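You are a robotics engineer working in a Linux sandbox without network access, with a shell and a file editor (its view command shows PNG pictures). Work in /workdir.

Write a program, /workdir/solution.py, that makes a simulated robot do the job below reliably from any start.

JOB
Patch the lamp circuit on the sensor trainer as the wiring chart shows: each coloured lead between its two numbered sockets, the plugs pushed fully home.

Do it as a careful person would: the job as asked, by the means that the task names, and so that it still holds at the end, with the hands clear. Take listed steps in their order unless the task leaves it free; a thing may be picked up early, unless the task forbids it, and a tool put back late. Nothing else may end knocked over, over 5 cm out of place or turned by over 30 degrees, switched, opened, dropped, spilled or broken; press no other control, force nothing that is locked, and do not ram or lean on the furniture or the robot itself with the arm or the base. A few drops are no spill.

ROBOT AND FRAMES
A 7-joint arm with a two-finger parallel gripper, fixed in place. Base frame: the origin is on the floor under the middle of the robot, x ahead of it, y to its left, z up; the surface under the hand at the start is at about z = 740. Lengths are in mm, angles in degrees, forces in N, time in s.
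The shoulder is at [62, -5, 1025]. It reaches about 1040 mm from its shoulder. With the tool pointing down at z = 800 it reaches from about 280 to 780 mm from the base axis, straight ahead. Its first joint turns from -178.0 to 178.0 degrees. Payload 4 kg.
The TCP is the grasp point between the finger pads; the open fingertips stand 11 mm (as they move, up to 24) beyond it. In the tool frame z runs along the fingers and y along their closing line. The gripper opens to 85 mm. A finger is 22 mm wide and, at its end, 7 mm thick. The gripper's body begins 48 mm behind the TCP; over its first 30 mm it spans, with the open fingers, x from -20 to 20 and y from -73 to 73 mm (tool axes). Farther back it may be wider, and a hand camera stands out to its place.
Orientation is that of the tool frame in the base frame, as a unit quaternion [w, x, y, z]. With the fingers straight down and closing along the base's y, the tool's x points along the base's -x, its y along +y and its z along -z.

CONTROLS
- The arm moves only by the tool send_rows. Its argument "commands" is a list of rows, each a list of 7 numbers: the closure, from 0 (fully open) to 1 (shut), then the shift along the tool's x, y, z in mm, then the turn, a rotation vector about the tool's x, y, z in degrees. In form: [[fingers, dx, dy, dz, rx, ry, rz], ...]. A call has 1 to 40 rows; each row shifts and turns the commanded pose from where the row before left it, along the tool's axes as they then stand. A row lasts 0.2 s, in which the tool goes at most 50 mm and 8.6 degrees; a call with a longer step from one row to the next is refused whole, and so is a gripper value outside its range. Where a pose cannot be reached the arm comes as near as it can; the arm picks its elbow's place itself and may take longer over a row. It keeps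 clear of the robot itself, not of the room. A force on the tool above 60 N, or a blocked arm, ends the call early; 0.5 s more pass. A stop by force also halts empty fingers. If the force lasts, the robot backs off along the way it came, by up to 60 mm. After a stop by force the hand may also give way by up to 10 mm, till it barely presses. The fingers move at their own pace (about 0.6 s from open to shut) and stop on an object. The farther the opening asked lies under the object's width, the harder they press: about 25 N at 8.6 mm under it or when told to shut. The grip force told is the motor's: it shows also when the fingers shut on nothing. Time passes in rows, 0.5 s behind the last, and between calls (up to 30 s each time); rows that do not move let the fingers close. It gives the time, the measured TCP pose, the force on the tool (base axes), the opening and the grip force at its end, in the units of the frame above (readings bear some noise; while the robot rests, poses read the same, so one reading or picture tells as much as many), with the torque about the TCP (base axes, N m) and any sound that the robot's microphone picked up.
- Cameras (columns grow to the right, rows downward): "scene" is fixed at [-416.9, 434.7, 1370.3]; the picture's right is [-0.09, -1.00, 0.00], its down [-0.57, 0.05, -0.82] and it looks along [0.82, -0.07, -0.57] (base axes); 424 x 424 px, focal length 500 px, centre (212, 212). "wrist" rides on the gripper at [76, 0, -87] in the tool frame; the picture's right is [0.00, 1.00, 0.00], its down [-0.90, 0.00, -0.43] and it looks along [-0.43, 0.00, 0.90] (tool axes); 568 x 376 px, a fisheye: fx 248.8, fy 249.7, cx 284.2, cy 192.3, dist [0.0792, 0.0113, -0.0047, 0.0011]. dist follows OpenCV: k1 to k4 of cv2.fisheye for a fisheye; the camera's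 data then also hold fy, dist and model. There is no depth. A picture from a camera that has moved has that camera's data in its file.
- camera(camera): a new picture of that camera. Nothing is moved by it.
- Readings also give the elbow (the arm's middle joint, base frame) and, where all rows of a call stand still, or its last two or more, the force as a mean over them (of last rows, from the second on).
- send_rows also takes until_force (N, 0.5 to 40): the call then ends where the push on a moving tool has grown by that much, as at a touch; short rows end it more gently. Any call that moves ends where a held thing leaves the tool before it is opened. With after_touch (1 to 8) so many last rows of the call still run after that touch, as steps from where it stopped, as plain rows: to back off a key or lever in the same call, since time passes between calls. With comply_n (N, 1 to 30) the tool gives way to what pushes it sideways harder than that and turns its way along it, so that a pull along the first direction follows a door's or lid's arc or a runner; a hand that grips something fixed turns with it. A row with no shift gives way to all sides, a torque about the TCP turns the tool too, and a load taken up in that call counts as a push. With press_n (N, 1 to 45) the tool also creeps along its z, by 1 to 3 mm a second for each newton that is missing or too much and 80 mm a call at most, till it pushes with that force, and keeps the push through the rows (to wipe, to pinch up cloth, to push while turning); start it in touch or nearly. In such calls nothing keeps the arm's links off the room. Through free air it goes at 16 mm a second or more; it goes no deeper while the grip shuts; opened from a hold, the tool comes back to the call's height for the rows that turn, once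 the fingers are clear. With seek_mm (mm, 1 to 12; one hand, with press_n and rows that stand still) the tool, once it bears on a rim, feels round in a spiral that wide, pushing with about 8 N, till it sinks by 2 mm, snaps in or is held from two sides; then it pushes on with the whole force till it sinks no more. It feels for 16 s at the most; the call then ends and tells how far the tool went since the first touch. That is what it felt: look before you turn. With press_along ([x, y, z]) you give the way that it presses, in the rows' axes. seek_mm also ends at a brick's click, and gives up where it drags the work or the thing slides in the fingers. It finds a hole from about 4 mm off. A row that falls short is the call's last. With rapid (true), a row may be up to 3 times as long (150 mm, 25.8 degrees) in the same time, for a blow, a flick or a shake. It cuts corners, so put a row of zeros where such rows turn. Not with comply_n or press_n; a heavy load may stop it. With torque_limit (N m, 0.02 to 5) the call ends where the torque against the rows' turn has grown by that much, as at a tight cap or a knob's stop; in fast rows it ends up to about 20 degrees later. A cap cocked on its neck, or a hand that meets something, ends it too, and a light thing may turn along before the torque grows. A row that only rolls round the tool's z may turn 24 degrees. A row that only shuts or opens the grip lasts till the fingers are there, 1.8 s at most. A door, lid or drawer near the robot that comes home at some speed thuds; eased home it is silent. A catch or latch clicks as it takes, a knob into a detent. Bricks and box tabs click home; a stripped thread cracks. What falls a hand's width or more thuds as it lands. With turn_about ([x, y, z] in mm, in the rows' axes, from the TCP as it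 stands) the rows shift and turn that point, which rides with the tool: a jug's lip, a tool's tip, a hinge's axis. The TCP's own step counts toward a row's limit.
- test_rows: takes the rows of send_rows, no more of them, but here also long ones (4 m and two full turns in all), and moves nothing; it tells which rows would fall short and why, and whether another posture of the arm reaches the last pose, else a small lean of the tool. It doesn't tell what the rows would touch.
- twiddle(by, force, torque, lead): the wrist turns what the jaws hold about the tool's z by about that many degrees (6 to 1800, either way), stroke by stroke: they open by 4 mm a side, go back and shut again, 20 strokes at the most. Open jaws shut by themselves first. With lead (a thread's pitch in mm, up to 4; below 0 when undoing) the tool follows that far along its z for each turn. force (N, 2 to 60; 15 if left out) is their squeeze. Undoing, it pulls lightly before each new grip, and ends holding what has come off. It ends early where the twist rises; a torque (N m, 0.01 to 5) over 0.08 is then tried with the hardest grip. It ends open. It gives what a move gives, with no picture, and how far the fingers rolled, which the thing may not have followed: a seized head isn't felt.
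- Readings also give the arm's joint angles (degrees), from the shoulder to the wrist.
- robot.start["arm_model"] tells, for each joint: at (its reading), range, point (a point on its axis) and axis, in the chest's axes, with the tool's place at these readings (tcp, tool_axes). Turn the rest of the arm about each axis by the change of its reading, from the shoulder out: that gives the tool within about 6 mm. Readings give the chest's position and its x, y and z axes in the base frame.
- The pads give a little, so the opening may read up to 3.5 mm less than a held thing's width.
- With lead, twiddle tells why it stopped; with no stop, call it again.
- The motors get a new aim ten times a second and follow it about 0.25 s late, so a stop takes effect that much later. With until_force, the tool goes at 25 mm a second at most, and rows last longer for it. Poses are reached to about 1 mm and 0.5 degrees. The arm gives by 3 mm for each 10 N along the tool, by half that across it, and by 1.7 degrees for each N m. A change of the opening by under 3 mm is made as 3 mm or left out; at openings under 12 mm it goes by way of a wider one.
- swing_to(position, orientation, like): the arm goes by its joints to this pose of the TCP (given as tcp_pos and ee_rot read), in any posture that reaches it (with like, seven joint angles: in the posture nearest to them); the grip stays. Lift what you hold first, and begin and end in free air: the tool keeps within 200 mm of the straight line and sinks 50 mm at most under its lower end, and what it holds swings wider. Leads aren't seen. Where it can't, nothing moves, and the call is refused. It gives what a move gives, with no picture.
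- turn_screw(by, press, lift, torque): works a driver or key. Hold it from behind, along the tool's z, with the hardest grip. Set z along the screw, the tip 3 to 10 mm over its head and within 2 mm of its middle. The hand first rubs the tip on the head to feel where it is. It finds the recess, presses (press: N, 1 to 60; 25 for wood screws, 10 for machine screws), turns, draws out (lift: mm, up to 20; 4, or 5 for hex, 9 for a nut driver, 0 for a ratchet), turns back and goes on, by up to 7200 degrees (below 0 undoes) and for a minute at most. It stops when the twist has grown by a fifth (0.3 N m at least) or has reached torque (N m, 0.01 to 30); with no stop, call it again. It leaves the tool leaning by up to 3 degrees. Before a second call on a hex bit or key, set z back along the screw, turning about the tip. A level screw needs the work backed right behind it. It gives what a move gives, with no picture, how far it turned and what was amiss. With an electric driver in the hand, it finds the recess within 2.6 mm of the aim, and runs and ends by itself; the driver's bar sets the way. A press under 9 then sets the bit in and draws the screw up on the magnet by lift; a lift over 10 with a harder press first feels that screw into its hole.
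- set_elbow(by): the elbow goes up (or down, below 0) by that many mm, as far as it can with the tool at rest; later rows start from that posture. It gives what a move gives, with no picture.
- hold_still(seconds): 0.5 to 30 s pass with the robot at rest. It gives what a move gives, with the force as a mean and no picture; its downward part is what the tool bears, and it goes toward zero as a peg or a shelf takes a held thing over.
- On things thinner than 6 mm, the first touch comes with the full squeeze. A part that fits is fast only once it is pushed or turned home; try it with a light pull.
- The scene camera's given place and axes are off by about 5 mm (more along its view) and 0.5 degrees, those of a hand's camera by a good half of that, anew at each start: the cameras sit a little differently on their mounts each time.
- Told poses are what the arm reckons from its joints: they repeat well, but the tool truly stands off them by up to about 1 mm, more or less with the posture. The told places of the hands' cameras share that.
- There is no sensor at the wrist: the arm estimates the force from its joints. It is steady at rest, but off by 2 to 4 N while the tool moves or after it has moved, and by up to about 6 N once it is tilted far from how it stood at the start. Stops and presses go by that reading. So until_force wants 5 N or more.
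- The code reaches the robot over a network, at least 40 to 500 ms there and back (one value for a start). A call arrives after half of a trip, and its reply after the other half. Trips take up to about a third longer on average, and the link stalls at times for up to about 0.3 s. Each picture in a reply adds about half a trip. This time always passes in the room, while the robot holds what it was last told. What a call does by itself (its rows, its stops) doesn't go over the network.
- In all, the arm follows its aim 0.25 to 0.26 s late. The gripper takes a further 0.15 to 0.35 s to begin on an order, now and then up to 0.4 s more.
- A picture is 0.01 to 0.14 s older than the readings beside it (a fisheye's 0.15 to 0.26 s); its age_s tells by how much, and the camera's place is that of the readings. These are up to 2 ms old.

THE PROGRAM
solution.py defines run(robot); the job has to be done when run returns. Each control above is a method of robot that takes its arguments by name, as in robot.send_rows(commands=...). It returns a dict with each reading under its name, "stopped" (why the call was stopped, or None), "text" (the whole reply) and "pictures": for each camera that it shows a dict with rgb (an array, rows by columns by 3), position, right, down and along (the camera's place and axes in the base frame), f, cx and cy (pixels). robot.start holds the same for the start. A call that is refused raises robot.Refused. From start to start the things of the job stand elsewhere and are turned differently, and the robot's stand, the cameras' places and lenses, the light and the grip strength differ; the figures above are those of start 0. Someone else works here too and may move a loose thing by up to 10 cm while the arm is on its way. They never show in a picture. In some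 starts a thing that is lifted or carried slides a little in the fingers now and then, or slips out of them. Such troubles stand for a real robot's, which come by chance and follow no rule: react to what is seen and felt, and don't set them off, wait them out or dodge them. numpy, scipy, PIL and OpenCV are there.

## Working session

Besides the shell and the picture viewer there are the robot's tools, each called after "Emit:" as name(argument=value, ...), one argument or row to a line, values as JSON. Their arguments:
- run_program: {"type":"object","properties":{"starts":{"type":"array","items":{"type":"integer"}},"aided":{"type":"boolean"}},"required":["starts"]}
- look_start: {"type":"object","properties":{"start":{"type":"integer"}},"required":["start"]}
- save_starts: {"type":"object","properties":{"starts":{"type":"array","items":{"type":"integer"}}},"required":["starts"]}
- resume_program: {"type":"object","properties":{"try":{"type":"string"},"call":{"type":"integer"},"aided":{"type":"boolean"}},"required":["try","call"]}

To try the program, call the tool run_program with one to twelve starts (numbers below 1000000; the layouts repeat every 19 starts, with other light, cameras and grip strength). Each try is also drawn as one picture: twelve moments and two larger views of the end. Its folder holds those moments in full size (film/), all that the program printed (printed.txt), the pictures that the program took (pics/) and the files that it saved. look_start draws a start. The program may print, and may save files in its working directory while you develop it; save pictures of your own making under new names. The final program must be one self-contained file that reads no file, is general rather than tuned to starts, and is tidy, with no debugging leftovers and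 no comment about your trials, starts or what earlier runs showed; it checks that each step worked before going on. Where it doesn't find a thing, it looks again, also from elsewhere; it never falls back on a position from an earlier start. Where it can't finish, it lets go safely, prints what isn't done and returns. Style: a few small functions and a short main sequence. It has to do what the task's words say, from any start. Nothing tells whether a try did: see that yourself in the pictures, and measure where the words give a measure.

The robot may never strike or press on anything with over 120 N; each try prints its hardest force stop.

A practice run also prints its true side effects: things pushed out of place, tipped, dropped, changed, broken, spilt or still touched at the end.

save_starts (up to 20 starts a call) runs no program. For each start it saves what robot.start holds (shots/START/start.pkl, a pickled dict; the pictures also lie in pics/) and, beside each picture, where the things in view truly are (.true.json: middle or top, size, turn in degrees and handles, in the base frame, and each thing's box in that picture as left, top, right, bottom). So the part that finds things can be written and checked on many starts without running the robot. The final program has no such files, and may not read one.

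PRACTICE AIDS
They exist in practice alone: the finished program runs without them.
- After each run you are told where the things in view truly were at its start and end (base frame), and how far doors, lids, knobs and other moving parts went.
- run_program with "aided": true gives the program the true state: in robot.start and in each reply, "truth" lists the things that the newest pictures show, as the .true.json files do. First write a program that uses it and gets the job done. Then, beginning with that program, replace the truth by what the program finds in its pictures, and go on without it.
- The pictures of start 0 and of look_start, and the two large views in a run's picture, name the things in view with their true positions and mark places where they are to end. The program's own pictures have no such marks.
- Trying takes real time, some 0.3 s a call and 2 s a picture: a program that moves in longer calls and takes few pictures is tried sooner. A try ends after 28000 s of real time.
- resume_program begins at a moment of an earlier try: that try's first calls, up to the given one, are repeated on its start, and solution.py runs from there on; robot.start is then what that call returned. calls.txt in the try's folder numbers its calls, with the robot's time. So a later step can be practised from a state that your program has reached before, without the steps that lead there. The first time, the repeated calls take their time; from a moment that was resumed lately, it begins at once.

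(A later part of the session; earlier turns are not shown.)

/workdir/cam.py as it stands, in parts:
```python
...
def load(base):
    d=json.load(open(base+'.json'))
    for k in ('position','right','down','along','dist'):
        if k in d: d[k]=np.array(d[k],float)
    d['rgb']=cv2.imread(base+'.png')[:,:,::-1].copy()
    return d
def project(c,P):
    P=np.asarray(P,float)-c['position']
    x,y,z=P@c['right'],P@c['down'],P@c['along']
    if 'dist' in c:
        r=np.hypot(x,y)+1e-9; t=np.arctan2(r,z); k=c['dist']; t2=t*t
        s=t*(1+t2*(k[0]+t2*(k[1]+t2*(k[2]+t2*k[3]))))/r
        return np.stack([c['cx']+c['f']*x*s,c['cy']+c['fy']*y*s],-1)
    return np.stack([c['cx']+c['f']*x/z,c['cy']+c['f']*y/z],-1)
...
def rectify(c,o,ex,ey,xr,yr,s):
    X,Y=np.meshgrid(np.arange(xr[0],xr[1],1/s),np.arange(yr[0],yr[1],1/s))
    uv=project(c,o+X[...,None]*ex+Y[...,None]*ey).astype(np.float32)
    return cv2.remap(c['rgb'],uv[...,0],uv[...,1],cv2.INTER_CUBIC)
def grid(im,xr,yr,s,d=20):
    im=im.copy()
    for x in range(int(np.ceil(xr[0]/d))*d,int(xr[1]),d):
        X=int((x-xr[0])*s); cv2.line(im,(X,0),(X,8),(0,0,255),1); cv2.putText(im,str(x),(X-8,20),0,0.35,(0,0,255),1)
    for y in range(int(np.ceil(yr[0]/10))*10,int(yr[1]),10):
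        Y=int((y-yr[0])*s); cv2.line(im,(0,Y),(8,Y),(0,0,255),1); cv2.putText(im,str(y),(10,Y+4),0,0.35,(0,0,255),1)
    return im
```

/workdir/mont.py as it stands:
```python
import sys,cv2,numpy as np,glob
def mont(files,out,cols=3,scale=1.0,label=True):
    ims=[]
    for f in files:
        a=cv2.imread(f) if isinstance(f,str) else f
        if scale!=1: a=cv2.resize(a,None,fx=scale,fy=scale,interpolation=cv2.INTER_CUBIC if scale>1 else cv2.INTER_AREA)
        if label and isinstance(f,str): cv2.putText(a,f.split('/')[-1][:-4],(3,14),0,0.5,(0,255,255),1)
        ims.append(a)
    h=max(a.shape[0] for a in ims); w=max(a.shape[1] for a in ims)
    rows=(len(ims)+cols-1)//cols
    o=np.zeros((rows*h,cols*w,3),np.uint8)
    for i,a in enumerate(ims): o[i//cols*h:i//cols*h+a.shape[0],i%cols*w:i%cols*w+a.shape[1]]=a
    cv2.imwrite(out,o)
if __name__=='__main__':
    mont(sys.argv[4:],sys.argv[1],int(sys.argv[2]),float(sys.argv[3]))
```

```bash
cd /workdir; ls -la --time-style=full-iso runs/003_start0/ | head; grep -E "^(go|send|pic|the tool|sound|mean|stopped)" runs/003_start0/printed.txt | sed 's/ J \[[^]]*\]//' | cut -c1-170; python3 mont.py v/m.png 3 1 $(ls runs/003_start0/pics/*wrist.png | tail -14 | head -12)
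```

```text
total 1432
drwxr-xr-x 4 agent agent    4096 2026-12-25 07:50:56.786048572 +0000 .
drwxr-xr-x 4 agent agent    4096 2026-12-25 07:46:36.450060264 +0000 ..
-rw-r--r-- 1 agent agent    1607 1970-01-01 00:00:00.000000000 +0000 calls.txt
drwxr-xr-x 2 agent agent    4096 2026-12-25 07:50:56.770048573 +0000 film
-rw-r--r-- 1 agent agent 1419161 1970-01-01 00:00:00.000000000 +0000 film.png
drwxr-xr-x 2 agent agent    4096 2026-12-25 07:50:47.820426872 +0000 pics
-rw-r--r-- 1 agent agent   18834 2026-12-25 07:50:47.830048975 +0000 printed.txt
-rw-r--r-- 1 agent agent    1619 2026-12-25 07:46:36.458060263 +0000 solution.py
go 2.5 [452.3, 269.8, 1048.7] [-0.002, 0.574, 0.819, -0.002] F [0.0, -1.0, 0.2] gap 85.2 0.1 None []
go 4.7 [309.1, 369.0, 818.7] [0.002, 0.884, 0.467, 0.002] F [-0.3, -0.4, 0.2] gap 26.0 0.0 None []
send 5.9 [308.6, 369.0, 819.4] [0.0, 0.883, 0.469, 0.002] F [-0.1, -0.7, -0.1] gap 26.0 0.0 None []
pic wrist 17.7 21
go 7.5 [307.3, 369.9, 771.9] [0.001, 0.883, 0.469, 0.002] F [0.4, 0.1, 0.7] gap 26.0 0.1 None []
go 9.7 [307.0, 370.2, 763.7] [0.0, 0.883, 0.469, 0.001] F [1.0, -0.4, 2.0] gap 26.0 0.1 stopped in row 7: the force on the tool changed by as much as was asked; the comma
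stopped in row 7: the force on the tool changed by as much as was asked; the commanded pose now lies on the row's line, as far along as the tool got
send 10.9 [306.9, 370.2, 763.8] [0.001, 0.883, 0.469, 0.002] F [0.9, -0.4, 1.6] gap 26.0 0.0 None []
go 11.9 [307.1, 370.2, 766.1] [-0.002, 0.883, 0.469, -0.002] F [0.8, -0.3, 0.3] gap 26.0 0.0 None []
send 13.1 [307.2, 370.1, 765.8] [-0.002, 0.883, 0.469, -0.003] F [0.8, -0.2, 0.3] gap 26.0 0.0 None []
pic wrist 1.5 27
send 15.0 [307.2, 370.1, 765.8] [-0.002, 0.883, 0.469, -0.002] F [0.8, -0.2, 0.3] gap 11.2 25.0 None []
send 16.4 [307.2, 370.1, 765.8] [-0.002, 0.883, 0.469, -0.002] F [0.7, -0.3, 0.3] gap 11.2 24.7 None []
pic wrist 1.6 31
go 18.2 [306.5, 370.4, 806.0] [0.0, 0.883, 0.469, -0.003] F [0.3, -0.7, -0.6] gap 11.2 25.1 None []
send 19.5 [306.8, 370.2, 805.3] [0.001, 0.883, 0.469, -0.003] F [0.2, -0.7, -0.8] gap 11.2 24.3 None []
go 21.9 [187.9, 518.3, 804.4] [-0.001, 0.93, 0.366, 0.003] F [1.5, -1.0, 1.0] gap 10.8 24.6 None []
go 22.9 [196.1, 525.6, 791.4] [0.002, 0.932, 0.363, 0.001] F [0.9, 0.3, 0.1] gap 10.8 25.1 None []
send 24.1 [196.0, 525.2, 790.9] [0.002, 0.932, 0.363, 0.001] F [0.9, 0.1, -0.1] gap 10.8 24.9 None []
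pic wrist 2.2 45
go 28.0 [210.2, 538.4, 790.9] [0.0, 0.931, 0.364, -0.001] F [-0.7, -0.2, 1.0] gap 10.8 24.7 stopped in row 13: the force on the tool changed by as much as was asked; the 
stopped in row 13: the force on the tool changed by as much as was asked; the commanded pose now lies on the row's line, as far along as the tool got
send 29.2 [210.1, 538.5, 790.6] [0.0, 0.932, 0.363, 0.0] F [-0.2, 0.2, 0.8] gap 10.8 24.5 None []
mean force: [-0.32, 0.15, 0.86]
send 40.2 [262.5, 587.6, 791.5] [0.006, 0.947, 0.315, -0.052] F [-0.3, -1.3, -0.3] gap 11.2 25.0 stopped in row 10: it sank and bears again, or is held from two sides; th
mean force: [-8.48, -6.33, 1.17]
the tool went since the first touch: [52.6, 49.0, 0.7]
stopped in row 10: it sank and bears again, or is held from two sides; the commanded pose is now the measured one
send 41.4 [262.5, 587.5, 791.5] [0.006, 0.947, 0.316, -0.052] F [0.1, -1.0, -0.6] gap 11.2 25.4 None []
mean force: [0.02, -1.1, -0.51]
pic wrist 16.0 96
send 43.3 [262.1, 587.5, 791.6] [0.006, 0.947, 0.316, -0.052] F [-0.4, -1.5, -0.2] gap 24.0 0.0 None []
send 44.5 [262.1, 587.5, 791.6] [0.006, 0.947, 0.315, -0.052] F [-0.8, -1.6, -0.3] gap 24.0 0.0 None []
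go 46.1 [262.5, 588.0, 862.1] [0.0, 0.931, 0.366, -0.002] F [1.8, 1.1, -0.8] gap 24.0 0.0 None []
send 47.3 [262.7, 588.1, 861.2] [0.0, 0.931, 0.366, -0.003] F [1.9, 1.1, -0.7] gap 24.0 0.1 None []
pic wrist 1.5 103
go 50.1 [311.6, 267.8, 820.3] [-0.002, 0.906, 0.423, 0.003] F [0.6, 0.4, 0.1] gap 24.0 0.0 None []
send 51.3 [311.7, 268.2, 820.0] [-0.001, 0.906, 0.423, 0.002] F [0.1, 0.4, 0.0] gap 24.0 0.0 None []
pic wrist 2.0 107
go 52.9 [311.9, 268.9, 771.3] [-0.001, 0.906, 0.423, 0.002] F [0.1, 1.3, 0.0] gap 24.0 0.0 None []
go 55.2 [312.1, 269.5, 763.9] [0.003, 0.906, 0.423, 0.0] F [-0.6, 0.7, 1.2] gap 24.0 0.1 stopped in row 7: the force on the tool changed by as much as was asked; the comm
stopped in row 7: the force on the tool changed by as much as was asked; the commanded pose now lies on the row's line, as far along as the tool got
send 56.4 [312.1, 269.4, 763.9] [0.003, 0.906, 0.423, 0.0] F [-0.7, 0.8, 1.0] gap 24.0 0.1 None []
go 57.3 [311.7, 268.8, 766.1] [0.0, 0.908, 0.419, 0.001] F [-0.3, 1.2, -0.2] gap 24.0 0.1 None []
send 58.5 [311.8, 269.2, 766.3] [-0.001, 0.908, 0.419, 0.002] F [-0.2, 1.0, -0.1] gap 24.0 0.0 None []
send 59.9 [311.8, 269.2, 766.2] [0.0, 0.908, 0.419, 0.001] F [-0.4, 1.0, -0.1] gap 10.8 25.3 None []
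send 61.3 [311.8, 269.2, 766.2] [-0.001, 0.908, 0.419, 0.002] F [-0.4, 1.0, -0.1] gap 10.8 24.3 None []
go 62.7 [311.7, 269.5, 806.3] [0.0, 0.906, 0.423, -0.004] F [-1.9, 0.9, 1.5] gap 10.8 25.6 None []
send 63.9 [311.5, 269.4, 805.8] [0.0, 0.906, 0.423, -0.004] F [-1.9, 0.9, 1.4] gap 10.8 24.5 None []
go 66.1 [266.8, 433.1, 805.6] [0.001, 0.93, 0.367, 0.0] F [0.7, -0.2, -0.8] gap 10.8 24.3 None []
go 67.0 [274.9, 441.4, 790.9] [-0.001, 0.931, 0.364, 0.0] F [0.9, -0.9, 0.5] gap 10.8 24.6 None []
send 68.2 [274.7, 441.0, 790.5] [0.0, 0.931, 0.365, 0.0] F [0.8, -1.2, 0.5] gap 10.8 24.7 None []
pic wrist 2.2 125
go 73.4 [304.8, 467.4, 790.8] [0.0, 0.933, 0.361, 0.001] F [-0.5, -0.7, 0.5] gap 10.8 25.2 None []
send 74.6 [304.4, 467.4, 790.7] [0.0, 0.933, 0.361, 0.001] F [-0.5, -0.8, 0.5] gap 10.8 24.8 None []
mean force: [-0.51, -0.75, 0.5]
send 90.4 [322.4, 494.5, 796.3] [0.034, 0.93, 0.358, -0.076] F [-0.3, 0.5, -0.9] gap 11.2 24.6 stopped in row 10: it sank and bears again, or is held from two sides; the 
mean force: [-7.78, -4.73, 1.47]
the tool went since the first touch: [7.3, 16.7, 5.9]
stopped in row 10: it sank and bears again, or is held from two sides; the commanded pose is now the measured one
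send 91.6 [322.3, 494.5, 796.3] [0.034, 0.93, 0.358, -0.076] F [-0.5, -0.5, -0.9] gap 11.2 24.4 None []
mean force: [-0.53, -0.42, -0.78]
pic wrist 1.6 163
send 93.5 [322.4, 494.5, 796.4] [0.034, 0.928, 0.362, -0.076] F [-0.2, -0.1, -0.4] gap 24.0 0.0 None []
send 94.7 [322.3, 494.5, 796.3] [0.034, 0.928, 0.362, -0.076] F [-0.3, 0.0, -0.3] gap 24.0 0.1 None []
go 96.3 [322.6, 494.5, 865.8] [0.001, 0.932, 0.362, 0.0] F [-1.0, 1.5, 1.4] gap 24.0 0.1 None []
send 97.5 [322.1, 494.4, 865.9] [0.001, 0.932, 0.362, 0.0] F [-1.0, 1.7, 1.2] gap 24.0 0.0 None []
pic wrist 1.5 170
go 100.2 [394.1, 200.8, 820.1] [-0.001, 0.97, 0.242, -0.001] F [-1.5, 1.0, -1.1] gap 24.0 0.1 None []
send 101.4 [394.0, 201.0, 820.2] [0.0, 0.97, 0.242, -0.001] F [-1.6, 1.5, -1.0] gap 24.0 0.1 None []
pic wrist 16.7 189
go 103.0 [393.6, 200.6, 772.1] [0.0, 0.97, 0.242, -0.001] F [-0.8, 0.0, -0.5] gap 24.0 0.0 None []
go 105.2 [392.8, 201.2, 763.8] [0.0, 0.97, 0.242, -0.001] F [-0.5, -0.3, 0.0] gap 24.0 0.1 stopped in row 7: the force on the tool changed by as much as was asked; the co
stopped in row 7: the force on the tool changed by as much as was asked; the commanded pose now lies on the row's line, as far along as the tool got
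send 106.5 [393.0, 201.3, 763.8] [0.0, 0.97, 0.242, -0.001] F [-0.3, -0.2, -0.6] gap 24.0 0.1 None []
go 107.5 [393.0, 201.3, 766.1] [-0.001, 0.97, 0.242, 0.0] F [-0.9, -0.5, -1.5] gap 24.0 0.1 None []
send 108.7 [392.9, 201.2, 765.8] [0.0, 0.97, 0.242, -0.001] F [-0.9, -0.6, -1.5] gap 24.0 0.2 None []
send 110.3 [393.0, 201.0, 765.8] [0.0, 0.97, 0.242, 0.002] F [-1.1, 0.4, -0.8] gap 11.2 25.4 None []
send 111.8 [393.0, 201.1, 765.8] [0.0, 0.97, 0.242, 0.002] F [-1.1, 0.3, -0.7] gap 11.2 25.3 None []
go 113.2 [393.1, 201.2, 805.3] [0.0, 0.97, 0.242, 0.002] F [-0.4, -0.5, -2.0] gap 11.2 24.8 None []
send 114.4 [393.1, 201.2, 805.3] [0.0, 0.97, 0.242, 0.002] F [-0.4, -0.5, -2.0] gap 11.2 24.8 None []
go 116.0 [394.9, 295.9, 808.5] [0.0, 0.932, 0.362, -0.001] F [0.3, -1.5, -0.1] gap 11.2 24.8 None []
go 117.1 [401.9, 302.0, 792.5] [-0.001, 0.931, 0.365, -0.002] F [-0.8, -0.1, -0.4] gap 11.2 25.0 None []
send 118.2 [401.8, 302.0, 793.0] [-0.001, 0.931, 0.366, -0.001] F [-0.9, -0.3, -0.2] gap 11.2 24.7 None []
pic wrist 1.7 205
go 122.9 [420.6, 319.4, 792.7] [-0.001, 0.931, 0.366, -0.006] F [-0.7, -0.9, -0.1] gap 10.8 24.7 stopped in row 17: the force on the tool changed by as much as was asked;
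stopped in row 17: the force on the tool changed by as much as was asked; the commanded pose now lies on the row's line, as far along as the tool got
send 124.1 [420.4, 319.0, 793.5] [0.002, 0.931, 0.366, -0.002] F [0.0, -0.5, 0.0] gap 10.8 25.1 None []
mean force: [-0.29, -0.52, -0.01]
send 141.4 [418.2, 324.0, 791.0] [0.011, 0.932, 0.363, -0.008] F [-3.4, -5.4, -2.8] gap 10.8 24.9 None []
mean force: [-6.0, -3.57, 0.6]
the tool went since the first touch: [-2.6, 4.5, -2.6]
send 142.6 [418.2, 324.0, 791.1] [0.011, 0.932, 0.363, -0.008] F [-3.6, -5.5, -2.7] gap 10.8 24.7 None []
mean force: [-3.54, -5.42, -2.71]
pic wrist 1.6 243
send 145.2 [418.1, 324.1, 791.2] [0.011, 0.932, 0.363, -0.008] F [1.9, -0.8, 0.0] gap 24.0 0.2 None []
send 146.4 [418.0, 324.0, 791.1] [0.011, 0.932, 0.363, -0.008] F [1.9, -0.7, 0.0] gap 24.0 0.1 None []
go 148.0 [420.8, 325.5, 863.9] [-0.005, 0.931, 0.366, 0.011] F [0.1, -0.2, -0.1] gap 24.0 0.1 None []
send 149.2 [421.0, 326.0, 864.3] [-0.005, 0.931, 0.366, 0.01] F [0.1, -0.4, 0.4] gap 24.0 0.0 None []
pic wrist 1.9 249
pic scene 0.8 250
```

View /workdir/v/m.png

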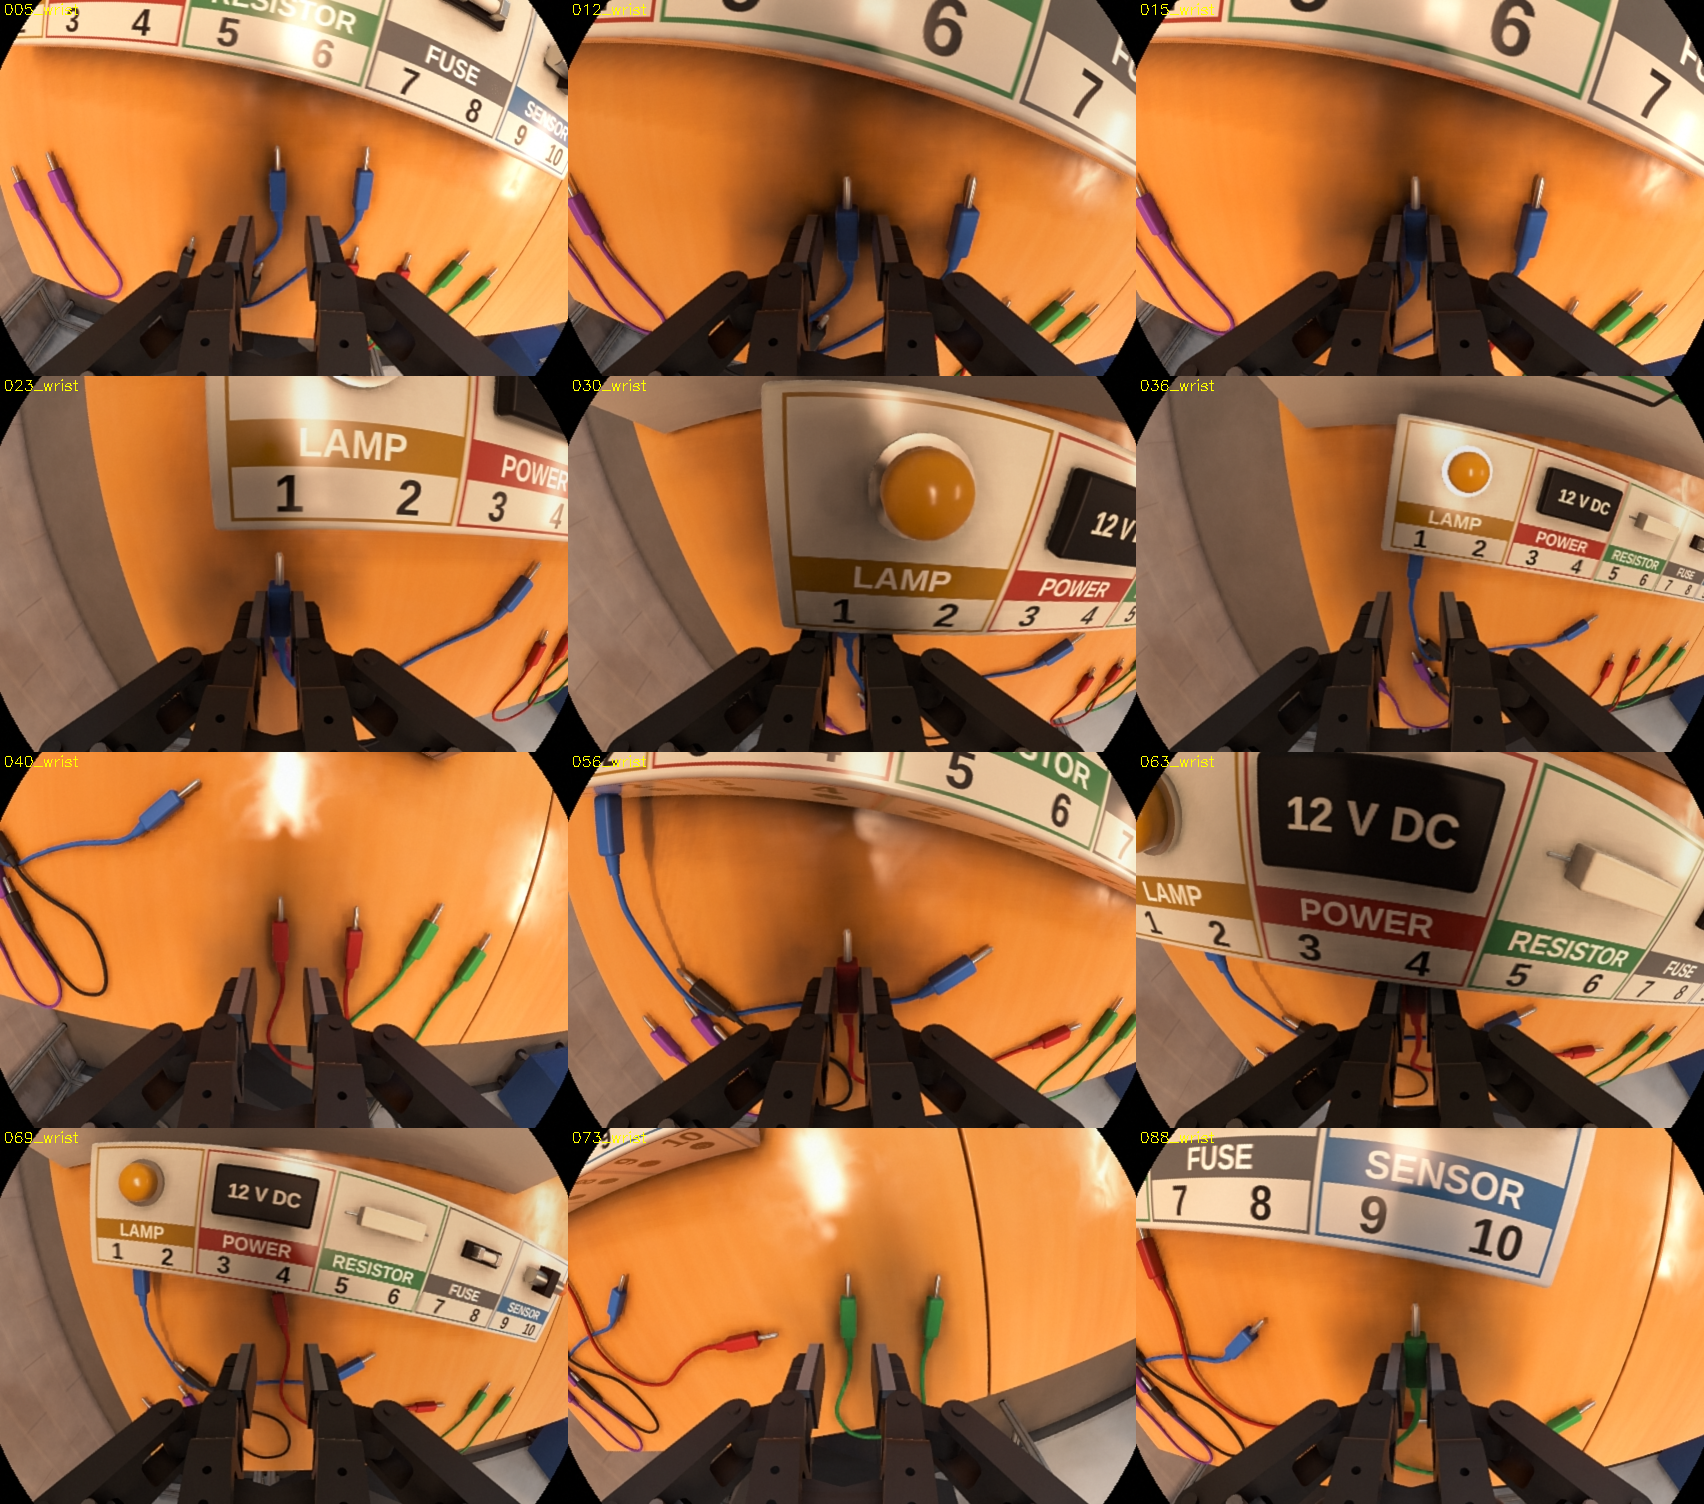

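View /workdir/runs/003_start0/film.png

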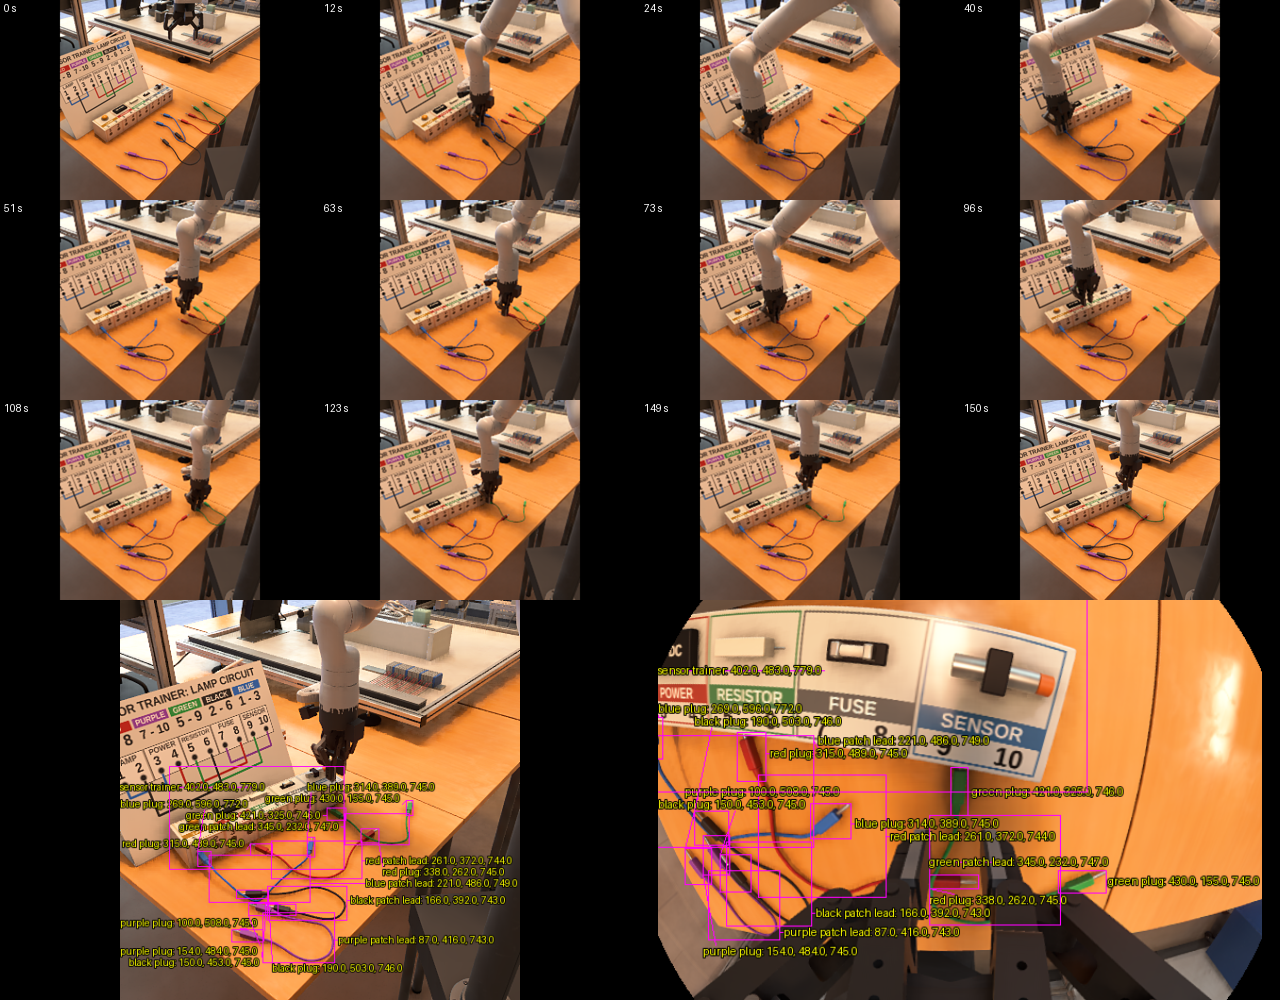

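```bash
cd /workdir; python3 -c "
import cv2,numpy as np
from mont import mont
P='runs/003_start0/pics/%s_wrist.png'
l=[cv2.imread(P%'056')[20:140,0:120],cv2.imread(P%'023')[160:280,220:340],cv2.imread(P%'015')[160:280,220:340],cv2.imread(P%'088')[160:280,220:340],cv2.imread(P%'056')[160:280,220:340],cv2.imread(P%'036')[140:260,220:340]]
l=[np.clip(255*(a/255.)**0.7,0,255).astype(np.uint8) for a in l]
mont(l,'v/z.png',3,4.5)
"; sed -n 1,3p runs/003_start0/printed.txt; grep -n "stopped in row" runs/003_start0/printed.txt | cut -c1-260 | sort -u -k2 | head -5
```

```text
go 2.5 [452.3, 269.8, 1048.7] [-0.002, 0.574, 0.819, -0.002] F [0.0, -1.0, 0.2] gap 85.2 0.1 J [33.5, 23.5, -1.2, 76.1, 0.4, 80.7, 75.3] None []
go 4.7 [309.1, 369.0, 818.7] [0.002, 0.884, 0.467, 0.002] F [-0.3, -0.4, 0.2] gap 26.0 0.0 J [62.0, 35.1, 8.7, 105.0, -7.3, 40.3, 6.4] None []
send 5.9 [308.6, 369.0, 819.4] [0.0, 0.883, 0.469, 0.002] F [-0.1, -0.7, -0.1] gap 26.0 0.0 J [61.8, 35.0, 8.5, 105.1, -7.4, 40.1, 6.8] None []
194:go 105.2 [392.8, 201.2, 763.8] [0.0, 0.97, 0.242, -0.001] F [-0.5, -0.3, 0.0] gap 24.0 0.1 J [37.1, 37.6, 8.7, 117.7, -12.5, 25.7, 9.1] stopped in row 7: the force on the tool changed by as much as was asked; the commanded pose now lies on the row's line, 
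219:go 122.9 [420.6, 319.4, 792.7] [-0.001, 0.931, 0.366, -0.006] F [-0.7, -0.9, -0.1] gap 10.8 24.7 J [45.5, 41.5, 6.6, 97.7, -6.9, 41.8, 7.6] stopped in row 17: the force on the tool changed by as much as was asked; the commanded pose now lies on the row's l
33:go 28.0 [210.2, 538.4, 790.9] [0.0, 0.931, 0.364, -0.001] F [-0.7, -0.2, 1.0] gap 10.8 24.7 J [80.8, 49.1, 11.9, 81.1, -11.6, 51.0, -23.0] stopped in row 13: the force on the tool changed by as much as was asked; the commanded pose now lies on the row's lin
61:send 40.2 [262.5, 587.6, 791.5] [0.006, 0.947, 0.315, -0.052] F [-0.3, -1.3, -0.3] gap 11.2 25.0 J [73.1, 59.6, 10.5, 57.0, -14.1, 69.0, -24.8] stopped in row 10: it sank and bears again, or is held from two sides; the commanded pose is now the measured one
102:go 55.2 [312.1, 269.5, 763.9] [0.003, 0.906, 0.423, 0.0] F [-0.6, 0.7, 1.2] gap 24.0 0.1 J [50.9, 36.3, 5.5, 121.2, -7.7, 22.9, 10.7] stopped in row 7: the force on the tool changed by as much as was asked; the commanded pose now lies on the row's line, as
```

View /workdir/v/z.png

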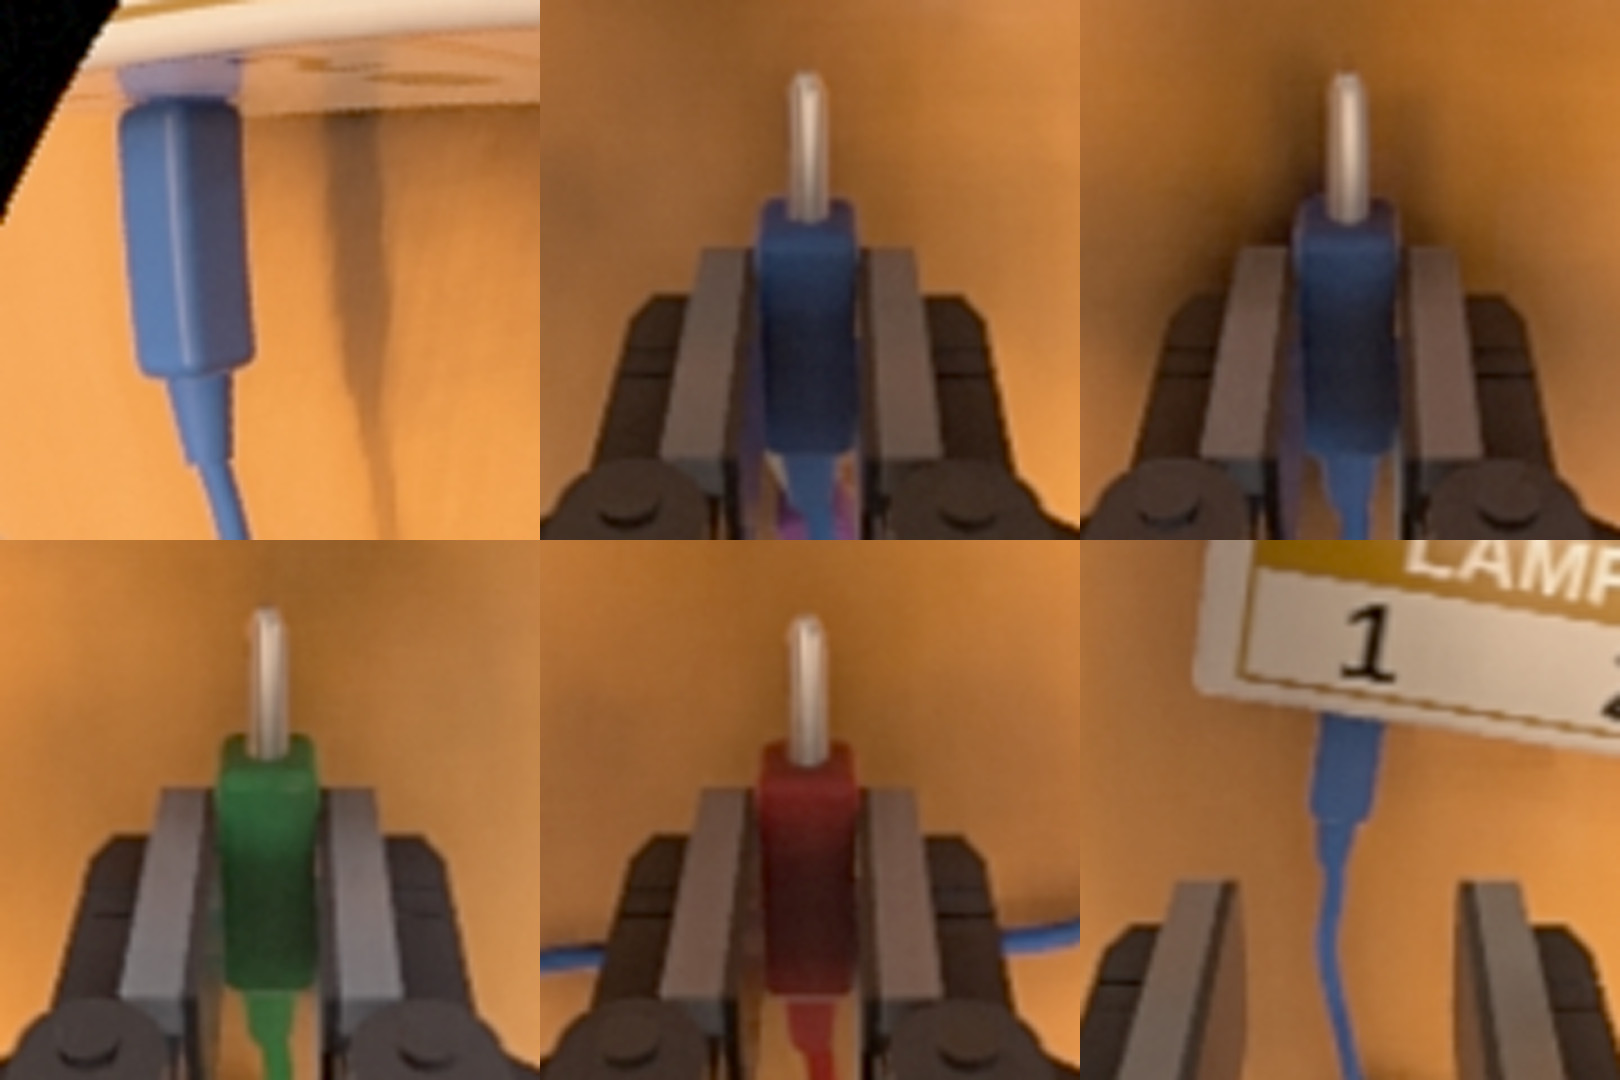

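```bash
cd /workdir; cat > t_top.py <<'EOF'
from cam import *
import sys
from scipy.optimize import least_squares
from scipy.spatial.transform import Rotation as Rot
G=dict(pitch=37.,gap=0.9,lw=0.8,n0=3.2,n1=76.8,s0=20.,s1=31.6,H=64.)
S=4
def template(G):
    u=np.arange(-200,200,1/S/4)+1/S/8-1/S/2; n=np.arange(-10,90,1/S/4)+1/S/8-1/S/2
    U,N=np.meshgrid(u,n)
    a=np.abs((U+5*G['pitch'])%(2*G['pitch'])-G['pitch']); e=G['pitch']-G['gap']; h=G['lw']/2
    out=(np.abs(U)<5*G['pitch'])&(a<e+h)&(N>G['n0']-h)&(N<G['n1']+h)
    inn=(a<e-h)&(N>G['n0']+h)&(N<G['n1']-h)&~((N>G['s0'])&(N<G['s1']))
    t=1-(out&~inn).astype(np.float32)
    return cv2.GaussianBlur(cv2.resize(t,None,fx=.25,fy=.25,interpolation=cv2.INTER_AREA),(0,0),1.5)
def frame(p):
    a=p[3]; return np.array(p[:3]),np.array([np.sin(a),-np.cos(a),0]),np.array([np.cos(a),np.sin(a),0])
def fix(c,e):
    c=dict(c); M=np.column_stack([c['right'],c['down'],c['along']])
    c['position']=c['position']+M@e[:3]; M=M@Rot.from_rotvec(e[3:]/200).as_matrix()
    c['right'],c['down'],c['along']=M.T; return c
def marks(c,p,T,reach):
    o,u,n=frame(p); im=rectify(c,o,u,n,(-200-reach,200+reach),(-10-reach,90+reach),S).astype(np.float32).mean(2)
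    out=[]
    for k in range(6):
        uc=(k-2.5)*2*G['pitch']
        for n0,n1,w in((1,13,8),(15,37,6),(68,79,8)):
            u0,u1=max(uc-w,-188),min(uc+w,188)
            x0,x1,y0,y1=[int(round(v*S)) for v in(u0+200,u1+200,n0+10,n1+10)]
            cs=project(c,[o+a*u+b*n for a in(u0,u1) for b in(n0,n1)])
            if cs.min()<3 or cs[:,0].max()>564 or cs[:,1].max()>372: continue
            r=cv2.matchTemplate(im[y0:y1+2*reach*S,x0:x1+2*reach*S],T[y0:y1,x0:x1],cv2.TM_CCOEFF_NORMED)
            _,m,_,(x,y)=cv2.minMaxLoc(r)
            if m<0.6 or min(x,y)<1 or max(x,y)>=len(r)-1: continue
            dx=x+.5*(r[y,x-1]-r[y,x+1])/(r[y,x-1]-2*m+r[y,x+1]); dy=y+.5*(r[y-1,x]-r[y+1,x])/(r[y-1,x]-2*m+r[y+1,x])
            q=np.array([uc,(n0+n1)/2]); out.append([*q,*project(c,o+(q[0]+dx/S-reach)*u+(q[1]+dy/S-reach)*n),m])
    return np.array(out).reshape(-1,5)
if __name__=='__main__':
    cs=[load('runs/002_start0/pics/%s_wrist'%k) for k in['002','007','012','015','017','020']]+[load('runs/003_start0/pics/%s_wrist'%k) for k in['005','023']]
    a=np.radians(42.7); x=np.array([378-40*np.cos(a),461-40*np.sin(a),804,a,0,0,0,0,0,0.])
    T=template(G)
    for reach in(7,4,3):
        ms=[marks(fix(c,x[4:]),x[:4],T,reach) for c in cs]
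        def res(x):
            o,u,n=frame(x)
            return np.concatenate([(project(fix(c,x[4:]),o+m[:,:1]*u+m[:,1:2]*n)-m[:,2:4]).ravel() for c,m in zip(cs,ms)]+[x[4:7]/10,x[7:]/4])
        x=least_squares(res,x,loss='cauchy',f_scale=.7,x_scale=[1,1,1,.005,1,1,1,1,1,1]).x
        print(x.round(2),np.degrees(x[3]),[len(m) for m in ms],np.median(np.abs(res(x))))
    o_=[]
    for c,m in zip(cs,ms):
        def r1(e):
            o,u,n=frame(x); return np.r_[(project(fix(c,e),o+m[:,:1]*u+m[:,1:2]*n)-m[:,2:4]).ravel(),(e-x[4:])/5]
        e=least_squares(r1,x[4:],loss='cauchy',f_scale=.5).x
        print(len(m),(e-x[4:]).round(2),np.abs(r1(x[4:])).mean().round(2),np.abs(r1(e)).mean().round(2),m[:,4].round(2))
        o_.append((fix(c,e)))
    o,u,n=frame(x)
    ims=[grid(rectify(o_[i],o,u,-n,(-200,-50),(-85,8),10),(-200,-50),(-85,8),10,5) for i in(5,)]+[grid(rectify(o_[i],o,u,-n,(-200,-50),(-45,8),10),(-200,-50),(-45,8),10,5) for i in(7,)]
    cv2.imwrite('v/z.png',np.vstack(ims)[:,:,::-1])
    Z=np.array([0,0,1.])
    cv2.imwrite('v/z2.png',grid(rectify(o_[4],o,u,-Z,(-200,50),(-5,70),6),(-200,50),(-5,70),6,10)[:,:,::-1])
    def edges(c,P0,d,t,rng,w):
        im=rectify(c,P0,d,t,rng,w,20).astype(float).mean((0,2)); g=np.gradient(cv2.GaussianBlur(im[None],(0,0),2)[0])
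        k=[i for i in range(1,len(g)-1) if abs(g[i])>0.8 and abs(g[i])>=abs(g[i-1]) and abs(g[i])>abs(g[i+1])]
        return [(round(rng[0]+i/20,2),int(np.sign(g[i]))) for i in k]
    for i in(7,5):
        print('n',edges(o_[i],o,n,u,(-4,84),(-122,-116)))
        print('u',edges(o_[i],o,u,n,(-195,-175),(6,16)),edges(o_[i],o,u,n,(-118,-104),(6,16)),edges(o_[i],o,u,n,(-44,-30),(6,16)),edges(o_[i],o,u,n,(104,118),(6,16)),edges(o_[i],o,u,n,(178,195),(6,16)))
EOF
python3 t_top.py
```

```text
[ 3.4811e+02  4.3477e+02  8.0074e+02  7.4000e-01  2.4400e+00  1.0800e+00
  4.8900e+00 -1.0800e+00 -2.1000e-01 -3.3000e-01] 42.58621869332946 [11, 16, 16, 17, 11, 17, 6, 4] 0.2671240107556222
[ 3.4811e+02  4.3481e+02  8.0075e+02  7.4000e-01  2.3700e+00  1.1300e+00
  4.9300e+00 -1.0200e+00 -1.7000e-01 -3.3000e-01] 42.5882713606811 [11, 16, 16, 17, 11, 17, 5, 4] 0.27701111798992883
[ 3.4811e+02  4.3481e+02  8.0075e+02  7.4000e-01  2.3700e+00  1.1300e+00
  4.9300e+00 -1.0200e+00 -1.7000e-01 -3.3000e-01] 42.58745996396232 [11, 16, 16, 17, 11, 17, 5, 4] 0.27302716314123643
11 [-0.85  0.32 -0.19  0.46  0.33  0.68] 0.2 0.18 [0.77 0.86 0.73 0.79 0.89 0.73 0.75 0.88 0.72 0.67 0.84]
16 [ 0.59  2.2  -0.16  1.39 -0.27 -0.15] 0.24 0.2 [0.77 0.95 0.61 0.76 0.85 0.79 0.89 0.68 0.78 0.9  0.72 0.76 0.83 0.74
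 0.95 0.72]
16 [ 0.73  1.69 -0.22  1.07 -0.47 -0.12] 0.26 0.21 [0.83 0.95 0.72 0.81 0.88 0.81 0.9  0.76 0.85 0.66 0.79 0.88 0.73 0.82
 0.96 0.71]
17 [ 0.66  2.32 -0.16  1.86 -0.55 -0.01] 0.26 0.22 [0.83 0.95 0.71 0.81 0.88 0.82 0.85 0.7  0.82 0.88 0.71 0.79 0.88 0.67
 0.83 0.93 0.69]
11 [ 1.    1.41  0.39  2.19 -0.92  0.14] 0.44 0.31 [0.96 0.98 0.8  0.75 0.86 0.63 0.78 0.87 0.84 0.87 0.87]
17 [ 0.42  0.61  0.09  0.95 -0.32 -0.14] 0.28 0.24 [0.92 0.96 0.9  0.82 0.87 0.79 0.87 0.8  0.81 0.87 0.82 0.79 0.86 0.81
 0.86 0.95 0.91]
5 [ 0.42  0.12  0.47  0.36 -0.23 -0.16] 0.27 0.16 [0.78 0.8  0.8  0.75 0.81]
4 [-0.03  0.24  0.22  0.75 -0.24 -0.27] 0.59 0.49 [0.97 0.85 0.76 0.81]
n [(0.15, 1), (2.75, -1), (3.75, 1), (18.75, -1), (31.85, 1), (49.3, -1), (49.95, -1)]
u [(-190.2, 1), (-184.65, -1), (-183.6, 1)] [(-113.0, -1), (-112.1, 1), (-110.0, -1), (-109.1, 1)] [(-43.8, -1)] [] []
n [(0.2, 1), (1.0, 1), (3.0, -1), (4.5, 1), (5.35, 1), (19.35, -1), (32.0, 1), (76.0, -1), (77.15, 1), (79.8, -1)]
u [(-189.5, 1), (-184.85, -1), (-182.85, 1)] [(-113.65, -1), (-111.75, 1), (-110.15, -1), (-108.8, 1)] [(-39.25, -1), (-38.2, 1), (-36.55, -1), (-35.05, 1)] [(108.7, -1), (110.3, 1), (111.8, -1), (113.3, 1)] []
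```

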